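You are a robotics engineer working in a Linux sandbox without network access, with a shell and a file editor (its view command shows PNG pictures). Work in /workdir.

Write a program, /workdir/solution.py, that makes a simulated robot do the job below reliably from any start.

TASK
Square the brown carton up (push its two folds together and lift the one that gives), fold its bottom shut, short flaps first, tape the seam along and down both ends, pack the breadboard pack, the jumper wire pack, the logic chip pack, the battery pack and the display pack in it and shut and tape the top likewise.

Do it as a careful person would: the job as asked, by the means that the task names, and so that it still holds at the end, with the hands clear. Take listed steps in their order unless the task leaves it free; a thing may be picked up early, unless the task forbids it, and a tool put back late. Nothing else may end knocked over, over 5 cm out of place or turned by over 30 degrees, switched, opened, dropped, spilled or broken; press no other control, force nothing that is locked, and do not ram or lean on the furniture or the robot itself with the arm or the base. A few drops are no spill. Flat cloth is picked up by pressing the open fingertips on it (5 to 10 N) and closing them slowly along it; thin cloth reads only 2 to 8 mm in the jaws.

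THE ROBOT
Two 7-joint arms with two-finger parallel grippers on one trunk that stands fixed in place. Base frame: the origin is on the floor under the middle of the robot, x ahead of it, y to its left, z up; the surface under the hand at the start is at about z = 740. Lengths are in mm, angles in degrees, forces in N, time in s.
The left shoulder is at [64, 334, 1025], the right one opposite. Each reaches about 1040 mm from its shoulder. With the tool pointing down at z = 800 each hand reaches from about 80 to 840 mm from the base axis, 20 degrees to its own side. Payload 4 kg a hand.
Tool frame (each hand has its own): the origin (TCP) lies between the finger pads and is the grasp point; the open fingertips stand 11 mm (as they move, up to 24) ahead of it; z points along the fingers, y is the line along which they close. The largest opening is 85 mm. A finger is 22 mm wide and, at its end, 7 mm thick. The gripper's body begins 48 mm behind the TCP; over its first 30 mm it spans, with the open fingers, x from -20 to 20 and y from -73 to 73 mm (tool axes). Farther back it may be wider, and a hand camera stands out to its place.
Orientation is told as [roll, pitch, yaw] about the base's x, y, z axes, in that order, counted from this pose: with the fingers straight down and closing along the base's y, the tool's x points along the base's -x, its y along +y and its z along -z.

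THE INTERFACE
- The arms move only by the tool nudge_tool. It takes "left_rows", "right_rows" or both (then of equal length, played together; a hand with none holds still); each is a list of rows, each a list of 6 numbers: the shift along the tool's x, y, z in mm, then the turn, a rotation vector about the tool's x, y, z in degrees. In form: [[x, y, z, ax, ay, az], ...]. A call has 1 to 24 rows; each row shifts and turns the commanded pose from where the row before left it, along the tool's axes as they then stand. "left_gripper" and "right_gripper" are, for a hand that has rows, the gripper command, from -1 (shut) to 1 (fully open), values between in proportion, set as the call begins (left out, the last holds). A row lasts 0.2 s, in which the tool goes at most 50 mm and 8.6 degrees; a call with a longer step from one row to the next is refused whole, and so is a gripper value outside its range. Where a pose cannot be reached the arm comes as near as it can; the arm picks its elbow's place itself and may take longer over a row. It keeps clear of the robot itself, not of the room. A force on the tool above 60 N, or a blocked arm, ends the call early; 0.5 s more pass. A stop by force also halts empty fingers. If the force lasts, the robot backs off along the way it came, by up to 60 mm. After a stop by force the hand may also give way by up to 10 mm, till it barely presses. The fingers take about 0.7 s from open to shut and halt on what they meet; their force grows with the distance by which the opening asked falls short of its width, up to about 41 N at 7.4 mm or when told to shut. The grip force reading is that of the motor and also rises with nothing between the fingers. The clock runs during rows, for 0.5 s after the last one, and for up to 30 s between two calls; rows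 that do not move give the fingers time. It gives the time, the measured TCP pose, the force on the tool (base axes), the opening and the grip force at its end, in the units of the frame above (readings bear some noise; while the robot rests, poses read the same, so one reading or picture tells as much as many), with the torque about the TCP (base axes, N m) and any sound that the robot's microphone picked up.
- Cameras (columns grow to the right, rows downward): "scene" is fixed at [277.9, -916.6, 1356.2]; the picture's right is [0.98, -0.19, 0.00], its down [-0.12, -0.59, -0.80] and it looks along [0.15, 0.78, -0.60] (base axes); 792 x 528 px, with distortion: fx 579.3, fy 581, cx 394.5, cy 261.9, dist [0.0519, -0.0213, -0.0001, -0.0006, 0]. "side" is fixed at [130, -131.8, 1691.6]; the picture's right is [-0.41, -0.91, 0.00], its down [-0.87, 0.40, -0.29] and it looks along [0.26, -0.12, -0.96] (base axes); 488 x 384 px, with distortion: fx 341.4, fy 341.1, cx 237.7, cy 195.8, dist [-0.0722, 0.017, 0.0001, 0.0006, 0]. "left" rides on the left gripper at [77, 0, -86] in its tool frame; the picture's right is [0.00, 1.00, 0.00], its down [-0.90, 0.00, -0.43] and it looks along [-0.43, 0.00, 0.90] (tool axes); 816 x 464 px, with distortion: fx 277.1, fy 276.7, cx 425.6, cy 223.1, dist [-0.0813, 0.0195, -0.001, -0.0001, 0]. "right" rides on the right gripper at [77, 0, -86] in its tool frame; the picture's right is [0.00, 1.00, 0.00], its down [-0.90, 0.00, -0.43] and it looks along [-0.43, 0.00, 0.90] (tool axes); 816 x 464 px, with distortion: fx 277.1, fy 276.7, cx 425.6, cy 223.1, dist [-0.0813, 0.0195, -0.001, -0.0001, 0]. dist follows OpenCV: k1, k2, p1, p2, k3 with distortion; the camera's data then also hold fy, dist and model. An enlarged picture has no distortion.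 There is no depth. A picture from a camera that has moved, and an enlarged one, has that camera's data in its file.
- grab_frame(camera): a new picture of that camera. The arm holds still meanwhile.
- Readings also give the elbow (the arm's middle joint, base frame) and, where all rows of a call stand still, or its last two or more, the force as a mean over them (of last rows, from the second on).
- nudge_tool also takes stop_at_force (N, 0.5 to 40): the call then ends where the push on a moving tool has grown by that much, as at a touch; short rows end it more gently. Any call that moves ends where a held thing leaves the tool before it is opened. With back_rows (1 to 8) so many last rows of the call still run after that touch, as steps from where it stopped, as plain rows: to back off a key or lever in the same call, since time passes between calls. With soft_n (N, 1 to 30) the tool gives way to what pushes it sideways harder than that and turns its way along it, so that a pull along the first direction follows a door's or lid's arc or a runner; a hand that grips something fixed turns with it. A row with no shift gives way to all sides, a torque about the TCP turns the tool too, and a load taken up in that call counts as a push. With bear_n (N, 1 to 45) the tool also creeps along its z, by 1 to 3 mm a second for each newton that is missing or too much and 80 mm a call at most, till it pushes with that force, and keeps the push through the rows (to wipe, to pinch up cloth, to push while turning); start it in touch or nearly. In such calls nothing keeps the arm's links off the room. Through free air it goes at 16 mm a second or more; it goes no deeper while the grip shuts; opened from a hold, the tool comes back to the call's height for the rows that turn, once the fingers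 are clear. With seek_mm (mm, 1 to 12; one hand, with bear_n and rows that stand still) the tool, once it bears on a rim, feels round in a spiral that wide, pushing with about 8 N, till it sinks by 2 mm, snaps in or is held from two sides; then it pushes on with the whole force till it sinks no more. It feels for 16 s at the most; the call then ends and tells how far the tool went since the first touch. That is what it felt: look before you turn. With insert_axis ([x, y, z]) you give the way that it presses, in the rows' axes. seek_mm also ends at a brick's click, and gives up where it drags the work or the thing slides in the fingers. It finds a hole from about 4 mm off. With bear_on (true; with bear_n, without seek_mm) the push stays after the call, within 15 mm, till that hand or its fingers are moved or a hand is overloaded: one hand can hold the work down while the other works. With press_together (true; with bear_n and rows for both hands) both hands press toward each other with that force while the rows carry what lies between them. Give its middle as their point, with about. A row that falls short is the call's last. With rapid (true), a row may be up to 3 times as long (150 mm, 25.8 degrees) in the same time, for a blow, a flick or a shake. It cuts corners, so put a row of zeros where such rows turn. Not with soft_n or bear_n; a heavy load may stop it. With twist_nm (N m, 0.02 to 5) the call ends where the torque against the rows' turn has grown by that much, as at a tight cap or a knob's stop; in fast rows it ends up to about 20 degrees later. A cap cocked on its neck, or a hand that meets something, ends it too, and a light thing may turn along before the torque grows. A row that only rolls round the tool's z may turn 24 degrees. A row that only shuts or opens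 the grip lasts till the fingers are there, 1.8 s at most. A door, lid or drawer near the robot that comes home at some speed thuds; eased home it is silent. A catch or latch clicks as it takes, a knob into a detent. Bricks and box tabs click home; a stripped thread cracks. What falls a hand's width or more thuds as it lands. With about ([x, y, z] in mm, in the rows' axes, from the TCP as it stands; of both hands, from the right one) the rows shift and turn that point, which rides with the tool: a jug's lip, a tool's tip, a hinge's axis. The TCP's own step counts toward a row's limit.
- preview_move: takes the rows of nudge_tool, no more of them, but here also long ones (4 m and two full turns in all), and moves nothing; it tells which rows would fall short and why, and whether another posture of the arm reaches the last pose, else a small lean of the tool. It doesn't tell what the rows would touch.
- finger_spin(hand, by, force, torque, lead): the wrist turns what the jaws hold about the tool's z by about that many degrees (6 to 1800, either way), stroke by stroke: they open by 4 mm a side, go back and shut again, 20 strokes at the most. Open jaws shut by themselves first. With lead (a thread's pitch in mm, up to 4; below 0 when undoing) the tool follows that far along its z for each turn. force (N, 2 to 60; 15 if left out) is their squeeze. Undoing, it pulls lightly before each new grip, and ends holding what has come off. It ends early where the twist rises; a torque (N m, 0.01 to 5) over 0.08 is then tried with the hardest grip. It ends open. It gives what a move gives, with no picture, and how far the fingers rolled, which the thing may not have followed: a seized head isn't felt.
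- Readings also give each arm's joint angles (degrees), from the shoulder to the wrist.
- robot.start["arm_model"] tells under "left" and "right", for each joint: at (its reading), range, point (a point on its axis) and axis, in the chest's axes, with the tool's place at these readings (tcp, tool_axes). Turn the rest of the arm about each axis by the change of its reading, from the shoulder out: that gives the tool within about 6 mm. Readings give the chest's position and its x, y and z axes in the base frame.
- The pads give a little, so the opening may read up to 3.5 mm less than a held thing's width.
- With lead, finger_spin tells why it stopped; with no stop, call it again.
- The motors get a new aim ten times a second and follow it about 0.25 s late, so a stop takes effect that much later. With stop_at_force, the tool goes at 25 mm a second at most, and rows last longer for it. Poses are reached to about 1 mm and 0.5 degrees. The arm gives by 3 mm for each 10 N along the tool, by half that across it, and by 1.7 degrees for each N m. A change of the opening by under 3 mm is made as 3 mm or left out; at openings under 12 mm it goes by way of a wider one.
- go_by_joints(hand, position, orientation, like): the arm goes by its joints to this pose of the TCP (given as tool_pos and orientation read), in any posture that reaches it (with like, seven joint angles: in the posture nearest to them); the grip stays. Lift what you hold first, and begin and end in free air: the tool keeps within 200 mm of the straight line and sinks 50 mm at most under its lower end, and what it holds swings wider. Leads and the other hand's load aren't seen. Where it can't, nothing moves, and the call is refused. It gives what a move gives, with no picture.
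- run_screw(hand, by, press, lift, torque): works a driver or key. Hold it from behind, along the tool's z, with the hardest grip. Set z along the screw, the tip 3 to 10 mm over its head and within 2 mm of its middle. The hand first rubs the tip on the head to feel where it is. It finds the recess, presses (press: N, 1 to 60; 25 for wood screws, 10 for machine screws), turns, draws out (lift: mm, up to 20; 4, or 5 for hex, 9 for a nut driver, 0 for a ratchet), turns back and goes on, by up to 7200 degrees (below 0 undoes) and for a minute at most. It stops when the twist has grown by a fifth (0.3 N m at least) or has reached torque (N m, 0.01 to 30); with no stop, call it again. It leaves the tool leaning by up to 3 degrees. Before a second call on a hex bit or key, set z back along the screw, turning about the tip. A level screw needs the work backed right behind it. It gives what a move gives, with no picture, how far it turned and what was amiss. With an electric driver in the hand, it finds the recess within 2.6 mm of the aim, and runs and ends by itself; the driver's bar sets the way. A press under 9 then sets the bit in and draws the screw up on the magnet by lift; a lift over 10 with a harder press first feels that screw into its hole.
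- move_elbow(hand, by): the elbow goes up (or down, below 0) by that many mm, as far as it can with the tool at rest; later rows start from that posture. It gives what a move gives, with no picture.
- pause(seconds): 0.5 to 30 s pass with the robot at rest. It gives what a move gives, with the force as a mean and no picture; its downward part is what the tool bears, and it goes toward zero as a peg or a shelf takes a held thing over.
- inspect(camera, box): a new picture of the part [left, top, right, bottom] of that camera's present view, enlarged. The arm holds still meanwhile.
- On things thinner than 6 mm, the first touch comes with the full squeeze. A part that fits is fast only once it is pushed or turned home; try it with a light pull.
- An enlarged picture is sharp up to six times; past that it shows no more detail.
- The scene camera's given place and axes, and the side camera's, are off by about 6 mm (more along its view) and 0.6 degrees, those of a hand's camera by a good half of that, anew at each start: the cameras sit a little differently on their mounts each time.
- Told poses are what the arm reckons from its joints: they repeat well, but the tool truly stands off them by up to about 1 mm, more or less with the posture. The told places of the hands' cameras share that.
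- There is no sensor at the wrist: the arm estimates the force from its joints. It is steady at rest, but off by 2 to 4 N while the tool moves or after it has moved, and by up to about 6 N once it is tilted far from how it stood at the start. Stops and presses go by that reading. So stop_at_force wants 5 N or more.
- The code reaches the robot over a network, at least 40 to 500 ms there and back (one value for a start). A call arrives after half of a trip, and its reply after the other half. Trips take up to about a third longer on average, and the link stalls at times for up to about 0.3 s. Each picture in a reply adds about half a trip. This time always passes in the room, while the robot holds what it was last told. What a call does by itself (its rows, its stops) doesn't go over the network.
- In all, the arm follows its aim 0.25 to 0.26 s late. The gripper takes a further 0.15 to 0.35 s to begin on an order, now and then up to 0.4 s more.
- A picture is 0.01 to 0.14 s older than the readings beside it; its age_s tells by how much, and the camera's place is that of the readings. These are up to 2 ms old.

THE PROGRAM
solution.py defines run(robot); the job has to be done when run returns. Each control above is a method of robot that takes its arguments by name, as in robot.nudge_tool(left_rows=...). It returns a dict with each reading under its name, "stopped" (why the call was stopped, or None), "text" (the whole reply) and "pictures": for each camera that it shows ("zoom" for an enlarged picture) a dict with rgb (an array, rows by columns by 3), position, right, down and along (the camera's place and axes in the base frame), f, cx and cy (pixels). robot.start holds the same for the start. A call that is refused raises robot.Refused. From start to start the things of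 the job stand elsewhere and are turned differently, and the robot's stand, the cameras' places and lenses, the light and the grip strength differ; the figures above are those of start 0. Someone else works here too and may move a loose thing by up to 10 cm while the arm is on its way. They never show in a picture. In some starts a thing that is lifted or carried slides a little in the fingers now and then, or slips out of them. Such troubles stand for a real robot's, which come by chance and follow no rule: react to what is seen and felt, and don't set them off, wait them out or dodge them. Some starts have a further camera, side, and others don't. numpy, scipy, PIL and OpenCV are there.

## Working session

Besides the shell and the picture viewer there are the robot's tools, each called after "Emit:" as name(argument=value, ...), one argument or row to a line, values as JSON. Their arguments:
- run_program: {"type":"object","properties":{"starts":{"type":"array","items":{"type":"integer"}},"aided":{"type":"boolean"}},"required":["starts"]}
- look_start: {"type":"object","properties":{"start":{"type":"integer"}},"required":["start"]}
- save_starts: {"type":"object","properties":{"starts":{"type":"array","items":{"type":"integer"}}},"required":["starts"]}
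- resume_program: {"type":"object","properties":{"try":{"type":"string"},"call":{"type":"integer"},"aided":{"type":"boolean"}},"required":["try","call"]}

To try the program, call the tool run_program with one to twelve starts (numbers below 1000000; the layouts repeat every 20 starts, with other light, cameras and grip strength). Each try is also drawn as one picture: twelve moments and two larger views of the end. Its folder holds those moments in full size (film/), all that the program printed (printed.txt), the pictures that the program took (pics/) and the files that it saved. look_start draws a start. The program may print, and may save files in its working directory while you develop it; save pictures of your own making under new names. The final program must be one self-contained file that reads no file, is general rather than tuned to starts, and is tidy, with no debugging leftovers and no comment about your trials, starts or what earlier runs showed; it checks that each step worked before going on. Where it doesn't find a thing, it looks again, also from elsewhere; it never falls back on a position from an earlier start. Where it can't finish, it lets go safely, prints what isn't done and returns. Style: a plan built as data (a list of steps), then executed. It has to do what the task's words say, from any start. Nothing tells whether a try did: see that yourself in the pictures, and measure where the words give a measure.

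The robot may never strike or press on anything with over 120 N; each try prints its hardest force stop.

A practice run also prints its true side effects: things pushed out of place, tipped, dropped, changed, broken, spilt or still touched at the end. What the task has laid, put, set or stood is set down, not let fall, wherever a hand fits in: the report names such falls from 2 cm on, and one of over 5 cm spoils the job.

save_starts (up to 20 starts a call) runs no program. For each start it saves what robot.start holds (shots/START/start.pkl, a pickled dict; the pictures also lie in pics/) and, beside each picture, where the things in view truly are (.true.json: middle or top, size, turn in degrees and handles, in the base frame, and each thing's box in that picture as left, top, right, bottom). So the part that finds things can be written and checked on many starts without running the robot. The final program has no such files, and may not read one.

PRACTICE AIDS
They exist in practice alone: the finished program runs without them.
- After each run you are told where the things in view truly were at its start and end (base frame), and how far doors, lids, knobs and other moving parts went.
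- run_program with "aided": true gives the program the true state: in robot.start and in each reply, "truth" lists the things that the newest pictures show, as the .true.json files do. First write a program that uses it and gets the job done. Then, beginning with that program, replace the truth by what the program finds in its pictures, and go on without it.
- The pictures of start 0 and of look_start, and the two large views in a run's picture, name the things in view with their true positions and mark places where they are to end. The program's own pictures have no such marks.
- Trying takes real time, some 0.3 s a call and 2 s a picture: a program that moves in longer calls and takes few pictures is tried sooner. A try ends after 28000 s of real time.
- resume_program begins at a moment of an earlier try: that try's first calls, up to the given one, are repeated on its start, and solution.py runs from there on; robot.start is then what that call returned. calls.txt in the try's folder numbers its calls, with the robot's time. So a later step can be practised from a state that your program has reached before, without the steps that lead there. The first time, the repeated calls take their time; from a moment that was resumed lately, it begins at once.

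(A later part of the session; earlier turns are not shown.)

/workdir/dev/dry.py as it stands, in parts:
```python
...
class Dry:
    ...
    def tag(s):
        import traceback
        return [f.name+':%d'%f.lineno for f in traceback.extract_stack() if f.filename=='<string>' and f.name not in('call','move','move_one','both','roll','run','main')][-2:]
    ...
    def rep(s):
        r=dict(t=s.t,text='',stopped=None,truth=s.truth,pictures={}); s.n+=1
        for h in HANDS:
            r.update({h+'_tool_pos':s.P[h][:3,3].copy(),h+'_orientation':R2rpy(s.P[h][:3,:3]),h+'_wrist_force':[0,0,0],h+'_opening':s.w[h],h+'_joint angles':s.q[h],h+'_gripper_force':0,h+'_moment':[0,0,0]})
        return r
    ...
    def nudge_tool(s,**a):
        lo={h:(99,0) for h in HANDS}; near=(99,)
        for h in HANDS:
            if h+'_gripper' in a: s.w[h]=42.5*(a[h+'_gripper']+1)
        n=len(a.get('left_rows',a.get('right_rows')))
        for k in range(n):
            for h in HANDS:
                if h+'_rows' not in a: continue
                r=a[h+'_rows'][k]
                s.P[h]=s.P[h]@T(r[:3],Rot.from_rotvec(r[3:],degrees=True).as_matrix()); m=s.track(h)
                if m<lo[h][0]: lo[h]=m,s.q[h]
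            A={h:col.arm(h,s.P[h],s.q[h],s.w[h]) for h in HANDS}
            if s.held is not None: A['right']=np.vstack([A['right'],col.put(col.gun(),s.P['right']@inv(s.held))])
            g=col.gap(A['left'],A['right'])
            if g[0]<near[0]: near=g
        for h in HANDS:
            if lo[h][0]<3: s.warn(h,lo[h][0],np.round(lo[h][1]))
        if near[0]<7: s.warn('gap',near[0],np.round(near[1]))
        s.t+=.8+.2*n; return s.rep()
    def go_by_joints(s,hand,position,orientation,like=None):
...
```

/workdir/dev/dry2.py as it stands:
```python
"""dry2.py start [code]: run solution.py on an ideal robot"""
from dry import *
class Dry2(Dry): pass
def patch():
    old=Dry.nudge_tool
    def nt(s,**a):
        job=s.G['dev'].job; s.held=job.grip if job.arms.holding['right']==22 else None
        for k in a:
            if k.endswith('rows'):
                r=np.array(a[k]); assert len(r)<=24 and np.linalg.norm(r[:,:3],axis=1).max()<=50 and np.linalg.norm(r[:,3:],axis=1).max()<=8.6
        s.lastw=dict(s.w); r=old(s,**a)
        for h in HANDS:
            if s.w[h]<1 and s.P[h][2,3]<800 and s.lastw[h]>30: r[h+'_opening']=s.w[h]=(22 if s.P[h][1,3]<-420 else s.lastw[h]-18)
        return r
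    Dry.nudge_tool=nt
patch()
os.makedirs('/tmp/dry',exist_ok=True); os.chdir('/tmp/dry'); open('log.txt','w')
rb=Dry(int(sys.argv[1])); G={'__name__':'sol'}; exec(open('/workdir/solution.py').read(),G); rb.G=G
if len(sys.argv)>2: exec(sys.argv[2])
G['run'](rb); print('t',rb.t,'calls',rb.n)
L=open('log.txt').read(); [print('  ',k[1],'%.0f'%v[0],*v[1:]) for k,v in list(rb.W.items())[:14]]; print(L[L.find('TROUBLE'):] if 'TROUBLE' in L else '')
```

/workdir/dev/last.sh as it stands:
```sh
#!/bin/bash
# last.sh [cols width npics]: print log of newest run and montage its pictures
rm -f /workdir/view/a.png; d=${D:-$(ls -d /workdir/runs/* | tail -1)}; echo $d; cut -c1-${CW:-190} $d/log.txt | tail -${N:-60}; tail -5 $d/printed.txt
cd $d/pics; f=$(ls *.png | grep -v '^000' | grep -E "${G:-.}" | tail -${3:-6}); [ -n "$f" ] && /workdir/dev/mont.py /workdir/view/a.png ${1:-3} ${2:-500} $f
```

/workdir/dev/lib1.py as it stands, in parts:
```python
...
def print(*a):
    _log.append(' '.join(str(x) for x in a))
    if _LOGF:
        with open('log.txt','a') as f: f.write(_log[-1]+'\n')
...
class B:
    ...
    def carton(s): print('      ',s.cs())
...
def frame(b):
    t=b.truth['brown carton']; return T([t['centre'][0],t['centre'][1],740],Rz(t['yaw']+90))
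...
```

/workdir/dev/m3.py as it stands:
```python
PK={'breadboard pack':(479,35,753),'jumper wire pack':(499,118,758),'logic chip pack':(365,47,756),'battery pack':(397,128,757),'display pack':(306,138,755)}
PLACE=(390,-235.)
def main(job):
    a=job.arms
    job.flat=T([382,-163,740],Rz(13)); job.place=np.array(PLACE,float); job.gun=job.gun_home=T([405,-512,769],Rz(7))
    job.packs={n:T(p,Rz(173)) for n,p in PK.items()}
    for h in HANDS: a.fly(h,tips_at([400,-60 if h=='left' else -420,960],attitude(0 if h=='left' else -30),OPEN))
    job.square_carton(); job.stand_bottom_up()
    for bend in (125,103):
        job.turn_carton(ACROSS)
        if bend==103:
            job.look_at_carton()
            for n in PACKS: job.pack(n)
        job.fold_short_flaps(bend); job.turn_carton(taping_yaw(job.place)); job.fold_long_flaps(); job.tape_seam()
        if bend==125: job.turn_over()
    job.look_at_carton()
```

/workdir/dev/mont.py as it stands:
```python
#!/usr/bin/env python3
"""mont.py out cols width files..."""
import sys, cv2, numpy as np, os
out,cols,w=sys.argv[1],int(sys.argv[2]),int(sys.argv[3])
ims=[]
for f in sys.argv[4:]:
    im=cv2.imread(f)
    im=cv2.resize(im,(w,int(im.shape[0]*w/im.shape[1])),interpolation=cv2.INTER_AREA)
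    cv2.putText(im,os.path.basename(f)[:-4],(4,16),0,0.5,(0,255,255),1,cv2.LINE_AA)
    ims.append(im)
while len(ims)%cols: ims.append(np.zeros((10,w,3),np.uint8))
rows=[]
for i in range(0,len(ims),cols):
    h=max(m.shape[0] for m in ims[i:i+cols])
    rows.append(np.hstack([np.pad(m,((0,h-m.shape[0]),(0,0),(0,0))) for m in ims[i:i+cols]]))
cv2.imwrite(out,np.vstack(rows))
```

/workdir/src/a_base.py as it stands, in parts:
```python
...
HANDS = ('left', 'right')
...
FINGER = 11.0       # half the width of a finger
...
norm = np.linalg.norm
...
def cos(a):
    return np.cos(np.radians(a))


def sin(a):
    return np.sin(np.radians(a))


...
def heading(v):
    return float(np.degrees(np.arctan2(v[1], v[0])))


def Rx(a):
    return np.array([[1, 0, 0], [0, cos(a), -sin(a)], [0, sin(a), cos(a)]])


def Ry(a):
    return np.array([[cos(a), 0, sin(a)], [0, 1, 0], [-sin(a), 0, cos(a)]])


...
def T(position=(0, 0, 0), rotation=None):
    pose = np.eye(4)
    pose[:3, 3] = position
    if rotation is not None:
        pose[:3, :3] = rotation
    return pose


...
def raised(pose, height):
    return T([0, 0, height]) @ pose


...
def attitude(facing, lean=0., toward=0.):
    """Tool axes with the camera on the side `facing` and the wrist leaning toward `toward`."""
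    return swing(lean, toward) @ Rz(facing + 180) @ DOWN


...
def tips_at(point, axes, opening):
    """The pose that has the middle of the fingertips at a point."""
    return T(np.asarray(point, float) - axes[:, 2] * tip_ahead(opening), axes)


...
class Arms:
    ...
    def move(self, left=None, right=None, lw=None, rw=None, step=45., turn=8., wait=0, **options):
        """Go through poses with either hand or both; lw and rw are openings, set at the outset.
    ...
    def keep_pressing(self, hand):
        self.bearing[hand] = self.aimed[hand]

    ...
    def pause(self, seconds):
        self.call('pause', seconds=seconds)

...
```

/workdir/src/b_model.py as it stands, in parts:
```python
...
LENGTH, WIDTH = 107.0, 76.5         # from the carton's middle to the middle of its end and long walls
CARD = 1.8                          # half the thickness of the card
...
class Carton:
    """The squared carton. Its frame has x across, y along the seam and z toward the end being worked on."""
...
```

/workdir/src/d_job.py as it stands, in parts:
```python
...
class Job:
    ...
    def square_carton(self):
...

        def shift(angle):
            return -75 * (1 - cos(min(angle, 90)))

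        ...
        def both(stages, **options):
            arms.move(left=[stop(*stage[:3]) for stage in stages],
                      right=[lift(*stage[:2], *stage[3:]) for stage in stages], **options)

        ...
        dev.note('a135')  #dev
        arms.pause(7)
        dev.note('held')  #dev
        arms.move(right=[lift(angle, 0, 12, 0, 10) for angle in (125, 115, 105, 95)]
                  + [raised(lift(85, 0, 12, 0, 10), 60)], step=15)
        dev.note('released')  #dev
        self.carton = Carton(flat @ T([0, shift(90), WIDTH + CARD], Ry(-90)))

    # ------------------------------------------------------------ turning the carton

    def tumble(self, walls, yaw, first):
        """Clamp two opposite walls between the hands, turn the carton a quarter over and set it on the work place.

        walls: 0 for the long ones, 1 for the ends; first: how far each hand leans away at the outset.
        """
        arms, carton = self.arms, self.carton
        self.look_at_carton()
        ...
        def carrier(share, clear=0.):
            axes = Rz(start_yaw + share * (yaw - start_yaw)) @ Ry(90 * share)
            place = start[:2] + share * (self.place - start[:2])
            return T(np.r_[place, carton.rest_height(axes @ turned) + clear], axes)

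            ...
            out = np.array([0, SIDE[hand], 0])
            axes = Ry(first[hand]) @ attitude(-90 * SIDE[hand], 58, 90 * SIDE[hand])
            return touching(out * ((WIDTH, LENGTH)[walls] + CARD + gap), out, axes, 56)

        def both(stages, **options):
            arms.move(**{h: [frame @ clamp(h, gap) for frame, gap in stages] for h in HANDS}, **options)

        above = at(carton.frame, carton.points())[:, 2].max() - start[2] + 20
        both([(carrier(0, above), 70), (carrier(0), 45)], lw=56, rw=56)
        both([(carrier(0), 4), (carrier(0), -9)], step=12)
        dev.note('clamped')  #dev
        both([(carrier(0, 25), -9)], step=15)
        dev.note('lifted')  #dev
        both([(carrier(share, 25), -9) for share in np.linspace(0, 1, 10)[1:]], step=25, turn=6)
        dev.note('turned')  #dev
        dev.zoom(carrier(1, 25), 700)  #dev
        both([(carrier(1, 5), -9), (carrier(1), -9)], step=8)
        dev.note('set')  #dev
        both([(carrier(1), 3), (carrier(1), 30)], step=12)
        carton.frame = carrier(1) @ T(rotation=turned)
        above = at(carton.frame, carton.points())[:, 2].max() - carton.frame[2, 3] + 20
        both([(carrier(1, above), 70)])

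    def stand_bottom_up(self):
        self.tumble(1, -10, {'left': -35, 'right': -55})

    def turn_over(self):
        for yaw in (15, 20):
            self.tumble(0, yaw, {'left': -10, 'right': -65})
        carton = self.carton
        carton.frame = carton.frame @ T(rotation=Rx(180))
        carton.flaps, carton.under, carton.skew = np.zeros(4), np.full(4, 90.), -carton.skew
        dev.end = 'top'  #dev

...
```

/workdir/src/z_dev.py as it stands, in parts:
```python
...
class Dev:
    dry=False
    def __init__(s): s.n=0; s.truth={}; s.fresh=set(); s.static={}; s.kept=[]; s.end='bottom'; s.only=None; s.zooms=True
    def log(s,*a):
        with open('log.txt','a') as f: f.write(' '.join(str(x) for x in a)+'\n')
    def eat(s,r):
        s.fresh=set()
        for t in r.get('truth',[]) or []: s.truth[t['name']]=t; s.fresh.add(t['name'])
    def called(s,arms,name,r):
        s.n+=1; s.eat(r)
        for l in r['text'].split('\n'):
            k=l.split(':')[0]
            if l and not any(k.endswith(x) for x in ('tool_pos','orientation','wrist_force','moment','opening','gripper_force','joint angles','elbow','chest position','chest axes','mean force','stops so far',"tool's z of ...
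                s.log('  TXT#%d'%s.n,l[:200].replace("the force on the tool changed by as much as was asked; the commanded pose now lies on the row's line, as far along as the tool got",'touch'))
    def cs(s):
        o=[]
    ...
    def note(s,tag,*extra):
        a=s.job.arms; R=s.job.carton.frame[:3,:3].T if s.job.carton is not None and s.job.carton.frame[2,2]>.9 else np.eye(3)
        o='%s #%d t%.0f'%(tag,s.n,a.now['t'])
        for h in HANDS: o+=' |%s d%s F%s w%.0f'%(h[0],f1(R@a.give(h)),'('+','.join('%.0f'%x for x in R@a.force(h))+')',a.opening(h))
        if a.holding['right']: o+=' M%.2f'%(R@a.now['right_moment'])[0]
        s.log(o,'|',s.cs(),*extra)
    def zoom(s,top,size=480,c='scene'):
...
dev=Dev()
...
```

```bash
cd /workdir && cat dev/e11.py | head -60; grep -n "" runs/015_start17/log.txt | cut -c1-200 | tail -22; head -c 1500 runs/015_start17/calls.txt; ls runs/015_start17; ./py -c "
import kin; print(kin.LIM)"
```

```text
def clamp_pose(M,side,du,tilt,az,w,v=0,h=0):
    R=clampT(side,tilt,az)
    tip=np.array([v,side*(du+11*sin(tilt)),h]); return M@T(tip-R[:,2]*tip_ahead(w),R)
def tumble(b,M0,M1,w=70,tilt=32,az0=-45,lift=75):
    """M0: frame at clamp centre (x fwd,y along u,z up); M1 the same after"""
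    SIDE={'left':1,'right':-1}
    def P(h,M,du,az): return clamp_pose(M,SIDE[h],du,tilt,az,w)
    def path(h,du): 
        o=[]
        for t in np.linspace(0,1,7):
            M=blend(M0,M1,t); M[2,3]=max(M0[2,3],M1[2,3])+25+ (lift-25)*np.sin(np.pi*min(1,t*1.0))**.7 if 0<t<1 else M[2,3]+25+(30 if t==0 else 0)
            o.append(P(h,M,du,az0+90*t))
        return o
    return P,path
def main(b):
    b.pic('scene'); C=frame(b); print(b.cs())
    b.move(left=T([0,0,200])@b.cmd['left'],right=T([0,0,100])@b.cmd['right'],lw=70,rw=70)
    M0=C@T([0,0,82]); M1=T([440,-230,740+122.5],Rz(0))@T([7,0,0])
    P,path=tumble(b,M0,M1)
    for h in HANDS:
        b.fly(h,[T([0,0,170])@P(h,M0,135,-45),P(h,M0,105,-45)]+path(h,105)); b.log('fly')
    b.move(left=P('left',M0,135,-45),right=P('right',M0,135,-45)); b.log('beside')
    b.zoom('scene',M0[:3,3],700); b.pic('left'); b.pic('right')
    for du in (108,105,103,101,100):
        b.move(left=P('left',M0,du,-45),right=P('right',M0,du,-45),step=15); b.log('clamp%d'%du)
    L,R=path('left',100),path('right',100)
    b.move(left=L[:1],right=R[:1],step=25); b.log('lift')
    b.move(left=L[1:4],right=R[1:4],step=25,astep=6); b.log('half'); b.zoom('scene',M0[:3,3]+[0,0,60],700)
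    b.move(left=L[4:],right=R[4:],step=25,astep=6); b.log('turned'); b.zoom('scene',M0[:3,3]+[0,0,60],700)
    for dz in (6,2,0):
        M=T([0,0,dz])@M1; b.move(left=P('left',M,100,45),right=P('right',M,100,45),step=10); b.log('down%d'%dz)
    b.move(left=P('left',M1,135,45),right=P('right',M1,135,45),step=10); b.log('open')
    b.pause(2); b.zoom('scene',M1[:3,3],700); b.log('end')
    for n in b.fresh:
        if 'carton' in n: print(n,b.truth[n].get('centre'),b.truth[n].get('pivot'),b.truth[n].get('axis'))
9:clamp103 #12 t100 |l d(0.6,4.6,0.3) F(-2.0,8.8,1.2) w71 |r d(1.8,-5.1,0.2) F(1.0,-6.3,-1.2) w71 | C(406,-269,742) y-77 t0 bw=90 lw=90 rw=90
10:clamp101 #13 t101 |l d(0.5,6.1,0.0) F(-2.0,12.2,0.5) w72 |r d(2.5,-7.2,0.1) F(1.7,-9.3,-1.1) w71 | C(406,-269,742) y-77 t0 bw=90 lw=90 rw=90
11:clamp100 #14 t102 |l d(0.4,6.9,-0.1) F(-2.1,13.8,0.8) w72 |r d(2.9,-8.1,0.1) F(1.4,-10.4,-0.8) w71 | C(406,-269,742) y-77 t0 bw=90 lw=90 rw=90
12:lift #15 t104 |l d(0.6,7.7,-2.7) F(-2.5,14.5,-3.4) w72 |r d(2.1,-7.4,0.3) F(2.2,-11.1,-2.2) w71 | C(406,-269,795) y-78 t1 bw=90 lw=90 rw=90
13:half #16 t107 |l d(1.6,7.1,-2.0) F(-0.9,12.7,-1.8) w72 |r d(0.8,-7.6,0.1) F(1.3,-12.5,-2.1) w72 | C(371,-257,880) y-84 t45 bw=89 lw=91 rw=91
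14:turned #18 t110 |l d(3.3,7.0,0.5) F(1.0,10.3,-1.7) w72 |r d(0.2,-6.9,0.1) F(1.4,-12.1,-1.7) w72 | C(369,-230,888) y-91 t91 bw=89 lw=91 rw=91
15:down6 #20 t112 |l d(3.7,6.6,1.5) F(1.9,11.6,-0.7) w72 |r d(0.1,-7.1,-0.4) F(0.7,-12.3,-1.6) w72 | C(369,-229,869) y-91 t91 bw=89 lw=91 rw=91
16:down2 #21 t114 |l d(3.8,6.6,1.3) F(1.7,11.8,-1.8) w72 |r d(0.3,-7.5,-0.1) F(0.5,-12.1,-2.4) w72 | C(370,-230,865) y-91 t91 bw=89 lw=91 rw=91
17:down0 #22 t115 |l d(4.0,6.5,1.1) F(2.0,12.1,-1.3) w72 |r d(0.4,-7.3,-0.1) F(0.1,-11.9,-2.2) w72 | C(370,-230,863) y-91 t91 bw=89 lw=91 rw=91
18:  TXT stopped in row 4 (left hand): the held thing left the tool; the commanded pose is now the measured one
19:open #23 t116 |l d(0.0,0.0,0.0) F(2.8,-2.8,-1.3) w71 |r d(0.0,0.0,0.0) F(-0.4,0.8,-1.6) w70 | C(366,-230,861) y-90 t90 bw=90 lw=90 rw=90
20:end #25 t119 |l d(0.0,0.0,0.0) F(3.0,-2.8,-1.3) w71 |r d(0.1,0.3,0.0) F(-0.4,0.9,-1.7) w70 | C(366,-230,861) y-90 t90 bw=90 lw=90 rw=90
21:brown carton inside None None None
22:brown carton right top flap [442.0, -337.0, 782.0] [442.0, -337.0, 820.0] [1.0, 0.0, 0.0]
23:brown carton left top flap [443.0, -123.0, 782.0] [443.0, -123.0, 820.0] [-1.0, 0.0, 0.0]
24:brown carton left wall [443.0, -123.0, 861.0] [518.0, -125.0, 861.0] [0.0, 0.0, 1.0]
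25:brown carton back bottom flap [519.0, -230.0, 945.0] [519.0, -230.0, 907.0] [0.0, -1.0, 0.0]
26:brown carton back wall [519.0, -230.0, 861.0] [517.0, -335.0, 861.0] [0.0, 0.0, 1.0]
27:brown carton right bottom flap [442.0, -337.0, 941.0] [442.0, -337.0, 903.0] [-1.0, 0.0, 0.0]
28:brown carton [366.0, -230.0, 861.0] None None
29:brown carton left bottom flap [443.0, -123.0, 941.0] [443.0, -123.0, 903.0] [1.0, 0.0, 0.0]
30:brown carton right wall [442.0, -337.0, 861.0] [367.0, -335.0, 861.0] [0.0, 0.0, 1.0]
1 9.0 s go_by_joints
2 22.7 s go_by_joints
3 24.4 s nudge_tool
4 24.8 s grab_frame
5 27.5 s nudge_tool
6 29.1 s nudge_tool
7 29.6 s grab_frame
8 30.2 s inspect
9 30.8 s grab_frame
10 31.4 s inspect
11 33.0 s nudge_tool
12 34.1 s nudge_tool
13 35.2 s nudge_tool
14 36.3 s nudge_tool
15 37.4 s nudge_tool
16 38.5 s nudge_tool
17 39.6 s nudge_tool
18 40.7 s nudge_tool
19 41.9 s nudge_tool
20 43.0 s nudge_tool
21 43.5 s grab_frame
22 48.0 s nudge_tool
23 52.1 s nudge_tool
24 52.5 s grab_frame
25 53.1 s inspect
26 54.5 s nudge_tool
27 56.0 s nudge_tool
28 57.3 s nudge_tool
29 58.5 s nudge_tool
30 60.1 s nudge_tool
31 60.5 s inspect
32 63.2 s nudge_tool
33 65.9 s nudge_tool
34 68.8 s pause
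35 69.2 s grab_frame
36 71.4 s nudge_tool
37 82.6 s go_by_joints
38 92.4 s go_by_joints
39 94.1 s nudge_tool
40 94.5 s grab_frame
41 95.1 s inspect
42 95.7 s grab_frame
43 96.3 s grab_frame
44 97.8 s nudge_tool
45 98.9 s nudge_tool
46 100.1 s nudge_tool
47 101.2 s nudge_tool
48 102.4 s nudge_tool
49 103.9 s nudge_tool
50 106.6 s nudge_tool
51 107.0 s inspect
52 110.4 s nudge_tool
53 110.8 s inspect
54 112.4 s nudge_tool
55 113.5 s nudge_tool
56 114.6 s nudge_tool
57 116.1 s nudge_tool
58 119.0 s pause
59 119.4 s inspect
calls.txt
film
film.png
log.txt
pics
printed.txt
solution.py
[[-175.  175.]
 [-126.  126.]
 [-175.  175.]
 [   2.  145.]
 [-175.  175.]
 [-117.  117.]
 [-175.  175.]]
```

```bash
cd /workdir && python3 - <<'E'
p='src/d_job.py'; s=open(p).read()
s=s.replace("self.tumble(1, -10, {'left': -35, 'right': -55})","""yaw = heading(self.carton.frame[:3, 1]) - 90
        self.tumble(1, -10, {'left': np.clip(2 * yaw - 25, -45, 5), 'right': -40})""")
s=s.replace("both([(carrier(0, above), 70), (carrier(0), 45)], lw=56, rw=56)","both([(carrier(0, above), 45), (carrier(0), 40)], lw=56, rw=56)")
s=s.replace("both([(carrier(1, above), 70)])","both([(carrier(1, above), 45)])")
open(p,'w').write(s)
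E
cat >> dev/dry2.py <<'E'
if os.environ.get('Q'):
    for n,t,q in Dry.H:
        if any(k in t for k in os.environ['Q'].split(',')): print(n,t,*q)
E
python3 - <<'E'
p='/workdir/dev/dry.py'; s=open(p).read()
s=s.replace("        s.t+=.8+.2*n; return s.rep()","        s.H.append((s.n+1,s.tag()[-1],[np.round(s.q[h]).astype(int) for h in HANDS])); s.t+=.8+.2*n; return s.rep()").replace("    W={}\n","    W={}; H=[]\n")
open(p,'w').write(s)
E
./build dev/m3.py && Q=tumble,look_at ./py dev/dry2.py 17 | head -60
```

```text
t 587.2442160248229 calls 281
   right -7 ['stand_bottom_up:695', 'tumble:678'] 17 [-67.  53. -32.  98. -30.  75. 182.]
   right -2 ['tape_seam:940'] 95 [-76.  53. -91.  72.   0. 119. -64.]
   right 1 ['tape_seam:944', 'put_gun_down:882'] 103 [-120.   62.  -76.  144.  102.   23.  -26.]
   left -5 ['turn_over:699', 'tumble:678'] 119 [  58.   47.   21.  140. -149.   70.  180.]
   right 1 ['tape_seam:944', 'put_gun_down:882'] 277 [-121.   66.  -80.  144.   99.   28.  -24.]

16 tumble:678 [-18  62 -85 135 -46 -32 100] [-59  47 -21  98 -35  78 171]
17 tumble:678 [-15  81 -70 137 -18 -42  95] [-73  69 -43  97 -15  63 177]
18 tumble:679 [ -8  80 -71 131 -20 -41  94] [-74  70 -48 106 -13  53 174]
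19 tumble:681 [ -9  77 -74 131 -25 -40  95] [-75  68 -49 107 -14  55 172]
20 tumble:683 [  1  83 -44  67 -38  80  38] [-67  67 -50  97  -7  80  74]
21 tumble:686 [  2  86 -43  65 -37  80  39] [-67  69 -49  96  -5  79  75]
22 tumble:688 [ -2  85 -43  67 -35  82  39] [-69  70 -48  92  -3  84  76]
23 tumble:691 [ -7  71 -48  74 -39  83  30] [-74  57 -56  89 -11  97  68]
107 tumble:678 [  20   37  -74  130  111   59 -106] [ -65   94 -111   81   37   96   79]
108 tumble:678 [  43   55  -51  139  135   85 -137] [ -65  114 -111   79   40   96  145]
109 tumble:679 [  39   56  -51  131  137   78 -130] [ -67  116 -109   90   41   89  141]
110 tumble:681 [  37   52  -55  131  134   76 -127] [ -67  114 -110   91   39   89  139]
111 tumble:683 [ -11   83  -57  106  119  -31 -104] [-60  96 -98  87  35  97  57]
112 tumble:686 [ -11   86  -55  104  120  -32 -102] [-60  98 -97  86  37  97  58]
113 tumble:688 [ -16   86  -55  109  123  -32 -102] [-61  98 -97  80  37 103  62]
114 tumble:691 [ -21   72  -66  115  122  -30 -116] [ -60   87 -104   75   26  109   55]
118 tumble:678 [  45   13    0  130 -123   23  150] [ -86   94 -113  104   34   74   85]
119 tumble:678 [  58   47   21  140 -149   70  180] [-92 110 -92 105  36  67 145]
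120 tumble:679 [  63   46   21  132 -151   62  175] [-92 111 -90 114  40  59 140]
121 tumble:681 [  64   42   23  133 -149   58  172] [-92 109 -92 115  38  58 138]
122 tumble:683 [  36   73   14  108 -111   98   94] [-56  93 -82  81  31  94  73]
123 tumble:686 [  36   77   14  106 -111   98   95] [-56  95 -81  80  33  94  74]
124 tumble:688 [  32   77   13  110 -107   99  101] [-56  95 -81  73  34 100  78]
125 tumble:691 [  33   56   18  121 -102   98   92] [-56  83 -88  72  23 107  70]
```

```bash
cd /workdir && python3 - <<'E'
p='src/d_job.py'; s=open(p).read()
s=s.replace("np.clip(2 * yaw - 25, -45, 5), 'right': -40}","np.clip(2 * yaw - 25, -45, 5), 'right': -20}")
s=s.replace("both([(carrier(0, above), 45), (carrier(0), 40)], lw=56, rw=56)","both([(carrier(0, above), 35), (carrier(0), 25)], lw=56, rw=56)\n        dev.note('beside')  #dev")
s=s.replace("both([(carrier(1, above), 45)])","both([(carrier(1, above), 35)])").replace("(carrier(1), 30)]","(carrier(1), 25)]")
s=s.replace("for yaw in (15, 20):","for yaw in (5, 20):")
open(p,'w').write(s)
p='src/z_dev.py'; s=open(p).read()
s=s.replace("        s.n+=1; s.eat(r)\n","""        s.n+=1; s.eat(r)
        if name in('nudge_tool','go_by_joints'):
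            for h in HANDS:
                q=np.array(r[h+'_joint angles']); m=min((np.array([175,126,175,145,175,117,175])-abs(q)).min(),q[3]-2)
                if (m<7 or q[5]<8) and norm(q-s.lastq.get(h,0))>25: s.log('  J#%d'%s.n,h,q.round().astype(int)); s.lastq[h]=q
""").replace("s.zooms=True","s.zooms=True; s.lastq={}")
open(p,'w').write(s)
E
./build dev/m3.py && ./py dev/dry2.py 17 | head -60
```

```text
t 585.4990836393038 calls 281
   right -2 ['tape_seam:941'] 95 [-76.  53. -91.  72.   0. 119. -64.]
   right 1 ['tape_seam:945', 'put_gun_down:883'] 103 [-120.   62.  -76.  144.  102.   23.  -26.]
   left -1 ['turn_over:700', 'tumble:678'] 119 [  49.   47.   21.  130. -129.   66.  176.]
   right 1 ['tape_seam:945', 'put_gun_down:883'] 277 [-121.   66.  -80.  144.   99.   28.  -24.]
```

Emit:
run_program(
  starts=[17],
  aided=true,
)

```text
start 17: the program ran to its end; ended at 74 s after 20 calls; force stops 0; side effects: none; picture: runs/041_start17/film.png
truly, at the start (base frame, mm): brown carton middle [382.0, -163.0, 742.0], turned -77.0 degrees; breadboard pack middle [479.0, 35.0, 753.0], turned 83.0 degrees; brown carton inside top [344.0, -172.0, 818.0], turned -77.0 degrees; jumper wire pack middle [499.0, 118.0, 758.0], turned 83.0 degrees; logic chip pack middle [365.0, 47.0, 756.0], turned 83.0 degrees; battery pack middle [397.0, 128.0, 757.0], turned 83.0 degrees; display pack middle [306.0, 138.0, 755.0], turned 83.0 degrees; brown carton back wall middle [417.0, -309.0, 751.0], turned to 178.0 degrees (shut 90.0, open 0.0); brown carton back top flap middle [498.0, -289.0, 751.0], turned to 0.0 degrees (shut 90.0, open 0.0); brown carton back bottom flap middle [335.0, -328.0, 751.0], turned to 0.0 degrees (shut 90.0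, open 0.0); red tape gun middle [405.0, -512.0, 769.0], turned 7.0 degrees; brown carton front top flap middle [464.0, -144.0, 742.0], turned to 0.0 degrees (shut 90.0, open 0.0); black goods tray middle [405.0, 84.0, 746.0], turned 83.0 degrees; brown carton left wall middle [375.0, -134.0, 748.0], turned to 2.0 degrees (shut 90.0, open 0.0); brown carton left top flap middle [453.0, -115.0, 748.0], turned to 0.0 degrees (shut 90.0, open 0.0); brown carton front bottom flap middle [301.0, -182.0, 742.0], turned to 0.0 degrees (shut 90.0, open 0.0)
truly, at the end (base frame, mm): brown carton middle [361.0, -109.0, 752.0], turned -76.0 degrees; breadboard pack middle [479.0, 35.0, 753.0], turned 83.0 degrees; brown carton inside top [325.0, -126.0, 829.0], turned -76.0 degrees; jumper wire pack middle [499.0, 118.0, 758.0], turned 83.0 degrees; logic chip pack middle [365.0, 47.0, 756.0], turned 83.0 degrees; battery pack middle [397.0, 128.0, 757.0], turned 83.0 degrees; display pack middle [306.0, 138.0, 755.0], turned 83.0 degrees; brown carton left wall middle [350.0, -65.0, 812.0], turned to 43.0 degrees (shut 90.0, open 0.0); brown carton right wall middle [401.0, -270.0, 788.0], turned to 43.0 degrees (shut 90.0, open 0.0); brown carton back wall middle [390.0, -225.0, 847.0], turned to 137.0 degrees (shut 90.0, open 0.0); brown carton left top flap middle [428.0, -46.0, 812.0], turned to 0.0 degrees (shut 90.0, open 0.0); brown carton left bottom flap middle [273.0, -84.0, 812.0], turned to 0.0 degrees (shut 90.0, open 0.0); brown carton right top flap middle [478.0, -251.0, 787.0], turned to -0.0 degrees (shut 90.0, open 0.0); brown carton right bottom flap middle [323.0, -289.0, 787.0], turned to -0.0 degrees (shut 90.0, open 0.0); brown carton back top flap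 middle [471.0, -205.0, 847.0], turned to 0.1 degrees (shut 90.0, open 0.0); brown carton back bottom flap middle [308.0, -245.0, 847.0], turned to 0.1 degrees (shut 90.0, open 0.0)
truly, parts that move: brown carton back wall turns from 90 (shut) to 0 (open) degrees: 178 at the start, 76.5 to 178 on the way, 137 at the end; brown carton back top flap turns from 90 (shut) to 0 (open) degrees: 0 at the start, 0 to 0.1 on the way, 0.1 at the end; brown carton back bottom flap turns from 90 (shut) to 0 (open) degrees: 0 at the start, 0 to 0.1 on the way, 0.1 at the end; brown carton front top flap turns from 90 (shut) to 0 (open) degrees: 0 at the start, 0 to 0.1 on the way, 0.1 at the end; brown carton left wall turns from 90 (shut) to 0 (open) degrees: 2 at the start, 2 to 103.5 on the way, 43 at the end; brown carton left top flap turns from 90 (shut) to 0 (open) degrees: 0 at the start, 0 to 0 on the way, 0 at the end; brown carton front bottom flap turns from 90 (shut) to 0 (open) degrees: 0 at the start, 0 to 0 on the way, 0 at the end; brown carton left bottom flap turns from 90 (shut) to 0 (open) degrees: 0 at the start, 0 to 0 on the way, 0 at the end
```

```bash
cd /workdir; G=zoom dev/last.sh 3 500 9
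```

```text
/workdir/runs/041_start17
down #5 t26 |l d(0.8,1.2,0.0) F(0,0,1) w44 |r d(-0.2,0.9,-0.3) F(2,0,1) w44 | C(382,-163,742)y-77 t0 lw=2
squeezed #6 t28 |l d(-2.0,16.9,0.0) F(-6,27,11) w45 |r d(4.2,-14.9,2.2) F(6,-26,1) w44 | C(383,-162,742)y-77 t0 lw=3
a30 #7 t32 |l d(0.2,4.2,-0.6) F(1,8,2) w45 |r d(0.0,-2.2,0.4) F(2,-5,-1) w44 | C(384,-171,743)y-77 t0 lw=29
  J#8 left [  21   51  -35  118  -32  -12 -108]
a88 #8 t36 |l d(0.4,0.9,-0.4) F(-1,2,-2) w44 |r d(0.7,-1.0,1.0) F(2,-1,-1) w44 | C(397,-234,764)y-77 t5 lw=84
a106 #9 t39 |l d(0.5,5.6,0.3) F(-2,14,-3) w44 |r d(3.5,-8.8,2.2) F(5,-15,2) w44 | C(397,-231,769)y-77 t5 lw=103
  J#12 left [ -33   30  -68  139  -22    3 -106]
  TXT#12 heard: thud
out #12 t43 |l d(-0.2,0.8,-0.4) F(1,-2,-2) w44 |r d(0.1,-0.1,0.6) F(0,0,-1) w44 | C(361,-109,752)y-76 t6 lw=45
a135 #13 t47 |l d(0.1,0.4,-0.6) F(1,-1,-2) w44 |r d(-0.3,-0.4,0.2) F(2,-1,0) w44 | C(361,-109,752)y-76 t6 lw=43
held #14 t55 |l d(0.1,0.4,-0.6) F(1,-2,-2) w44 |r d(-0.1,-0.6,0.6) F(2,-1,0) w44 | C(361,-109,752)y-76 t6 lw=43
released #15 t58 |l d(0.1,0.4,-0.6) F(1,-1,-2) w44 |r d(0.0,-0.7,1.2) F(1,0,-1) w44 | C(361,-109,752)y-76 t6 lw=43
  carton #17 (375.5,-167.2,799.8) yaw -75.4 moved (-23.4,68.8,-18.5) 1.0 skew -45.1 flaps (0.0,0.1,-0.0,0.0)
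  J#18 left [-23  72 -76 145 -25 -39  93]
  TXT#19 left hand out of reach, approached as far as the arm can: row 1 (row 1: joint 4 at its end (1 is at the shoulder); short by 7.0 mm and 1.0 degrees)
TROUBLE a pose was out of reach 
    both([(carrier(0, above), 35), (carrier(0), 25)], lw=56, rw=56)
    ~~~~^^^^^^^^^^^^^^^^^^^^^^^^^^^^^^^^^^^^^^^^^^^^^^^^^^^^^^^^^^^
  File "solution.py", line 675, in both
    arms.move(**{h: [frame @ clamp(h, gap) for frame, gap in stages] for h in HANDS}, **options)
    ~~~~~~~~~^^^^^^^^^^^^^^^^^^^^^^^^^^^^^^^^^^^^^^^^^^^^^^^^^^^^^^^^^^^^^^^^^^^^^^^^^^^^^^^^^^^
  File "solution.py", line 233, in move
    raise Trouble('a pose was out of reach')
<run_path>.Trouble: a pose was out of reach

trouble #19 t74 |l d(0.0,0.0,0.0) F(1,-1,-2) w56 |r d(0.0,0.0,0.0) F(0,1,-0) w56 | C(361,-109,752)y-76 t6 lw=43 [-24.3, 79.1, -82.7, 144.9, -35.3, -44.0, 105.5] [-74.5, 74.7, -69.9, 104.4, 1
```

View /workdir/runs/041_start17/film.png

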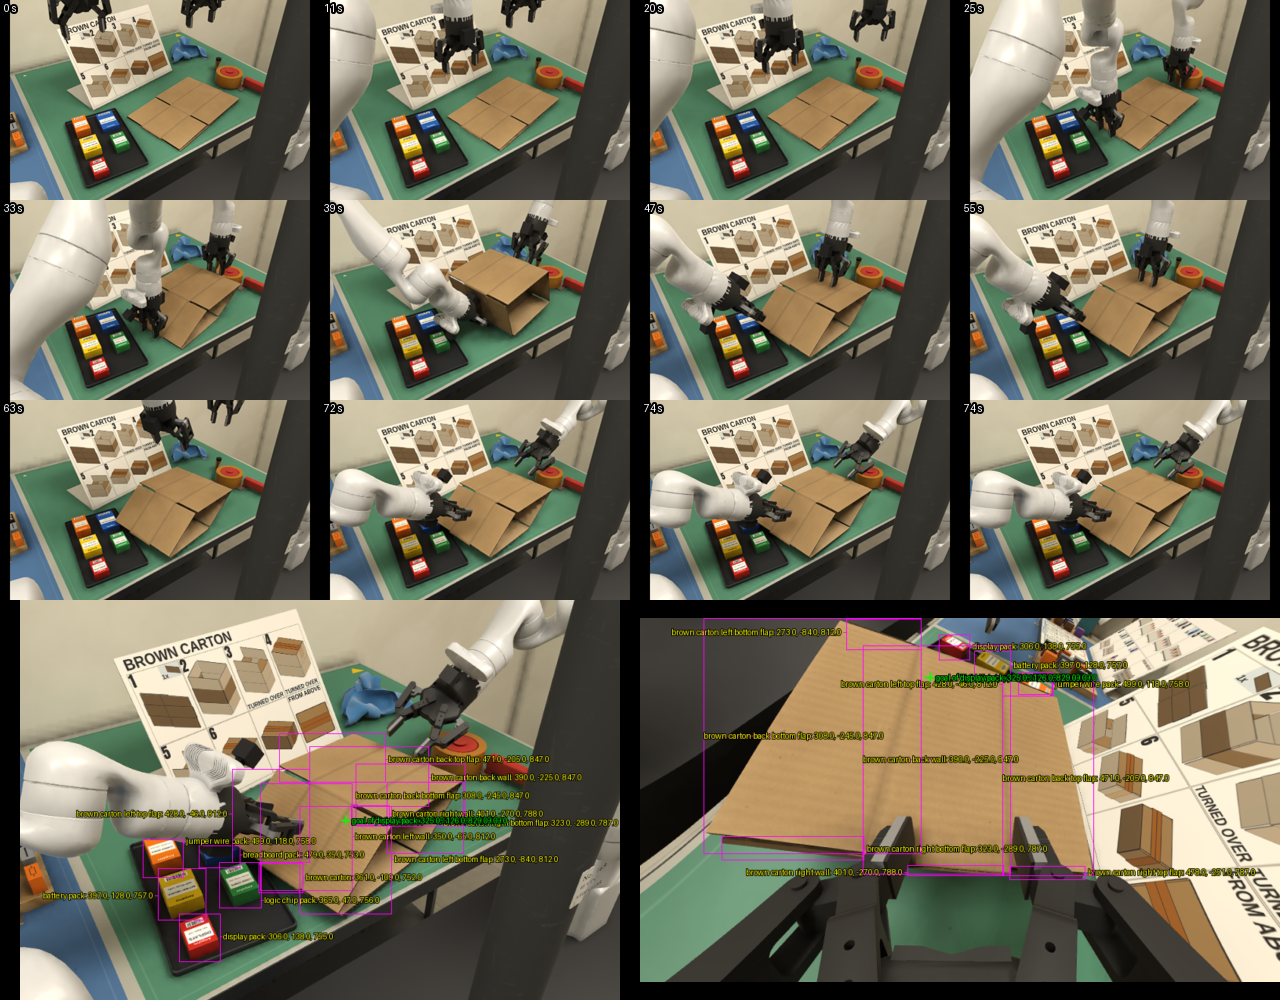

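View /workdir/view/a.png

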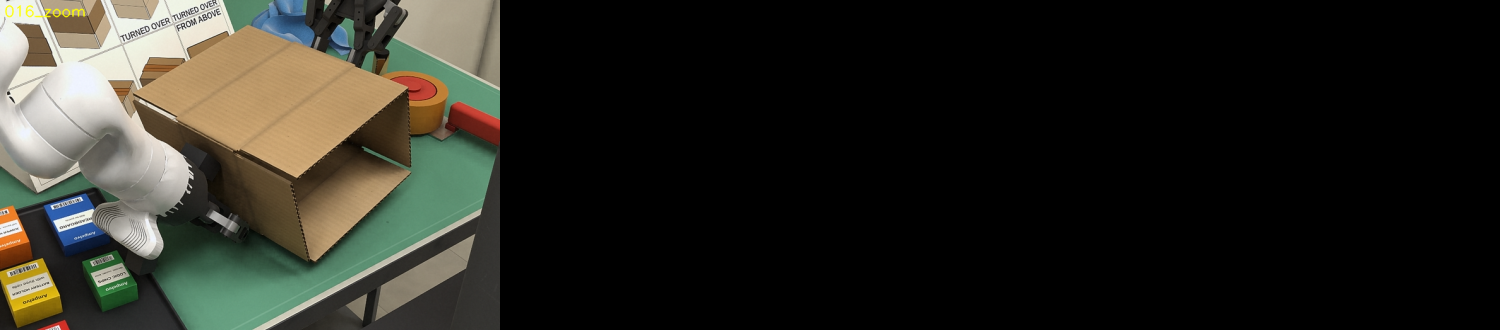

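```bash
cd /workdir && cat runs/013_start17/log.txt | cut -c1-170 | tail -30; sed -n '/def main/,$p' runs/013_start17/solution.py | head -70
```

```text
a30 #2 t48 |l d(0.8,5.0,0.1) F(-0.2,8.4,1.6) w44 |r d(1.1,-3.2,0.1) F(2.9,-4.6,-0.3) w44 | C(384,-171,744) y-77 t1 lw=27 rw=27
a120 #3 t52 |l d(0.8,3.6,10.2) F(-0.2,10.2,16.1) w44 |r d(0.7,-2.5,0.0) F(3.1,-4.6,-1.6) w44 | C(408,-280,761) y-77 t11 lw=134 rw=134
pre #6 t54 |l d(-0.2,8.4,9.6) F(-3.4,19.7,18.6) w44 |r d(1.6,-4.7,7.2) F(2.9,-9.3,16.0) w46 | C(409,-281,761) y-77 t11 lw=135 rw=135
  TXT stopped in row 3 (right hand): the held thing left the tool; the commanded pose is now the measured one
left out #7 t56 |l d(0.0,0.0,0.0) F(1.2,-1.3,-2.4) w44 |r d(-0.6,-0.5,-0.2) F(1.4,-0.3,0.2) w44 | C(406,-270,742) y-77 t0 lw=124 rw=124
a135 #8 t57 |r d(-0.4,-0.9,-0.0) F(2.3,0.0,-0.1) w44 | C(406,-270,742) y-77 t0 lw=131 rw=131
a145 #9 t58 |r d(1.4,-3.9,9.0) F(1.0,-5.5,23.2) w46 | C(406,-271,742) y-77 t0 lw=135 rw=135
  TXT stopped in row 2 (right hand): the force on the tool passed its limit at 62 N (the readings are from after the stop); the commanded pose is now the measured one
a155 #10 t60 |r d(0.0,0.0,0.0) F(1.6,-0.8,6.2) w43 | C(407,-270,742) y-77 t0 lw=135 rw=135
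back #12 t63 |r d(-0.7,-0.2,-1.4) F(0.9,-0.2,0.1) w43 | C(405,-268,742) y-77 t0 lw=97 rw=97
free #13 t66 |r d(-0.5,0.6,-2.6) F(0.5,-0.2,0.0) w43 | C(405,-268,742) y-77 t0 lw=90 rw=90
       C(405,-268,742) y-77 t0 lw=90 rw=90
def main(b):
    C=T([382,-163,740],Rz(13)); mid=(C@[0,-50,60,1])[:3]
    w=44; W=('rw','lw'); R=['right']
    def sh(a): return -75*(1-cos(a))
    def Lp(a,d,tilt,up=0): return C@T([0,106-d+sh(a),up+1.5+22*sin(tilt)],Rx(-tilt))@T([0,11,0])@tool([0,0,0],Rz(-90),w)
    def Rp(a,d,low,dz=0):
        if a<=90: return C@T([0,-105+sh(a)-151*cos(a)+d,8+150*sin(a-2)+dz])@tool([0,-11,-low],Rz(90),w)
        s=150-low+6; return C@T([0,-105+sh(a)-s*cos(a)+d,2+s*sin(a)+dz])@tool([0,-11,0],Rz(90),w)
    b.cmd['left']=Lp(0,18,0); b.cmd['right']=Rp(2,18,6)
    b.pic('scene')
    S=((4,20),(7,16),(12,10),(20,5),(30,3))
    b.move(left=[Lp(a,d,0) for a,d in S],right=[Rp(a,d,6) for a,d in S],step=5); b.log('a30',only=W)
    S=((45,25,10),(60,40,14),(75,50,18),(90,50,18),(105,50,18),(120,50,18))
    b.move(left=[Lp(a,2,t) for a,t,l in S],right=[Rp(a,2,l) for a,t,l in S],step=15,astep=6); b.log('a120',only=W)
    b.zoom('scene',mid,600)
    b.move(right=Rp(125,1,18,-2),left=Lp(125,2,50)); b.log('pre',only=W)
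    b.move(left=[Lp(125,-30,50,5),Lp(125,-110,45,70),Lp(125,-180,20,150)],step=25); b.log('left out',only=W)
    for a in (135,145,155): b.move(right=Rp(a,0,18,-1),step=12); b.log('a%d'%a,R,only=W)
    b.zoom('scene',mid,600)
    def Rb(a,out): return C@T([0,sh(155)-sh(a),0])@inv(C)@Rp(a,-out,18)
    b.move(right=[Rb(a,0) for a in (140,125,110)],step=15); b.log('back',R,only=W)
    b.move(right=[Rb(95,0),Rb(80,0),Rb(65,0)],step=15); b.log('free',R,only=W)
    b.pause(2); b.carton(); b.zoom('scene',mid,600)
```

```bash
cd /workdir && python3 - <<'E'
p='src/d_job.py'; s=open(p).read()
a=s.index("        def shift(angle):"); b=s.index("    # ------------------------------------------------------------ turning the carton")
s=s[:a]+'''        slide = np.clip(flat[1, 3] + 260, 75, 140)

        def shift(angle):
            return -slide * (1 - cos(min(angle, 90)))

        def stop(angle, push, lean=0.):
            corner = [0, 106 - push + shift(angle) + 3 * sin(angle), 1.5 + 2 * FINGER * sin(lean)]
            return flat @ T(corner, Rx(-lean)) @ tips_at([0, FINGER, 0], attitude(90), 44)

        def lift(angle, push, lean=0., low=6., slid=None):
            fold = [0, -105 + shift(slid or angle) - 151 * cos(angle) + push - 1.5 * sin(angle),
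                    8 + 150 * sin(angle - 2 * cos(min(angle, 90))) - 3 * sin(angle)]
            return flat @ T(fold, Rx(-lean)) @ tips_at([0, -FINGER, -low], attitude(-90), 44)

        def both(stages, **options):
            arms.move(left=[stop(*stage[:3]) for stage in stages],
                      right=[lift(*stage[:2], *stage[3:]) for stage in stages], **options)

        left, right = stop(2, -5), lift(2, -7)
        arms.move(left=raised(left, 120), right=raised(right, 120), lw=44, rw=44)
        arms.move(left=raised(left, 15), right=raised(right, 15), step=35)
        arms.move(left=left, right=right, step=8)
        dev.note('down')  #dev
        both([(2, 0, 0), (2, 18, 0)], step=5)
        dev.note('squeezed')  #dev
        both([(4, 20, 0), (7, 16, 0), (12, 10, 0), (20, 5, 0), (30, 3, 0)], step=5)
        dev.note('a30')  #dev
        both([(45, 2, 8, 5, 9), (60, 2, 15, 18, 12)], step=12, turn=6)
        dev.note('a60')  #dev
        both([(75, 1, 22, 33, 15), (90, 1, 28, 45, 19)], step=12, turn=6)
        dev.note('a90')  #dev
        dev.zoom(raised(flat, 80), 600)  #dev
        arms.keep_pressing('right')
        out = arms.aimed['left'] @ T([15, 0, -15])
        arms.move(left=[out, T(flat[:3, :3] @ [0, 60, 50]) @ out, T(flat[:3, :3] @ [0, 190, 130]) @ out], step=25)
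        dev.note('out')  #dev
        arms.move(right=[lift(105, 1, 45, 22), lift(120, 1, 45, 24)], step=8)
        dev.note('a120')  #dev
        arms.move(right=lift(136, 1, 47, 25), step=6)
        dev.note('a135')  #dev
        dev.zoom(raised(flat, 80), 600)  #dev
        arms.pause(7)
        dev.note('held')  #dev
        arms.move(right=[lift(angle, 0, 45, 25) for angle in (125, 115, 105, 95, 85)]
                  + [raised(lift(75, 0, 20, 10, 90), 60)], step=15)
        dev.note('released')  #dev
        self.carton = Carton(flat @ T([0, shift(90), WIDTH + CARD], Ry(-90)))

'''+s[b:]
s=s.replace("""        def lift(angle, push, lean=0., low=6., slid=None):
            fold = [0, -105 + shift(slid or angle)""","""        def lift(angle, push, lean=0., low=6.):
            fold = [0, -105 + shift(angle)""").replace("raised(lift(75, 0, 20, 10, 90), 60)","raised(lift(90, -30, 20, 10), 60)").replace("(125, 115, 105, 95, 85)]","(125, 115, 105, 95)] + [lift(90, -12, 45, 25)]")
open(p,'w').write(s)
E
./build dev/m3.py && Q=square ./py dev/dry2.py 17 | head -60
```

```text
t 585.4990836393038 calls 282
   left -1 ['turn_over:705', 'tumble:683'] 120 [  49.   47.   21.  130. -129.   66.  176.]
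   right -2 ['tape_seam:946'] 96 [-76.  53. -91.  72.   0. 119. -64.]
   right 1 ['tape_seam:950', 'put_gun_down:888'] 104 [-120.   62.  -76.  144.  102.   23.  -26.]
   right 1 ['tape_seam:950', 'put_gun_down:888'] 278 [-121.   66.  -80.  144.   99.   28.  -24.]

3 square_carton:627 [  52   32    0   95    0   53 -155] [-15  24   0 110   0  46 -62]
4 square_carton:628 [  52   42    0  100    0   38 -155] [-15  36   0 116   0  28 -62]
5 square_carton:629 [  52   44    0  100    0   36 -155] [-15  38   0 116   0  26 -62]
6 square_carton:631 [  53   46    0   96    0   39 -156] [-11  37   0 118   0  25 -66]
7 square_carton:633 [  53   45    0   96    0   38 -156] [-12  28   0 115   0  37 -65]
8 square_carton:635 [  50   43    0  106  -21   19 -133] [   5   21    0  118   27   42 -103]
9 square_carton:637 [ 39  45 -14 111 -85   4 -66] [  29   29    0  120   52   60 -145]
10 square_carton:642 [  9  13 -20 134 -49  22 -87] [  29   29    0  120   52   60 -145]
11 square_carton:644 [  9  13 -20 134 -49  22 -87] [  39   34    0  116   46   63 -150]
12 square_carton:646 [  9  13 -20 134 -49  22 -87] [  44   40    0  113   44   64 -155]
14 square_carton:651 [  9  13 -20 134 -49  22 -87] [  6  13   0 111  24  56 -96]
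```

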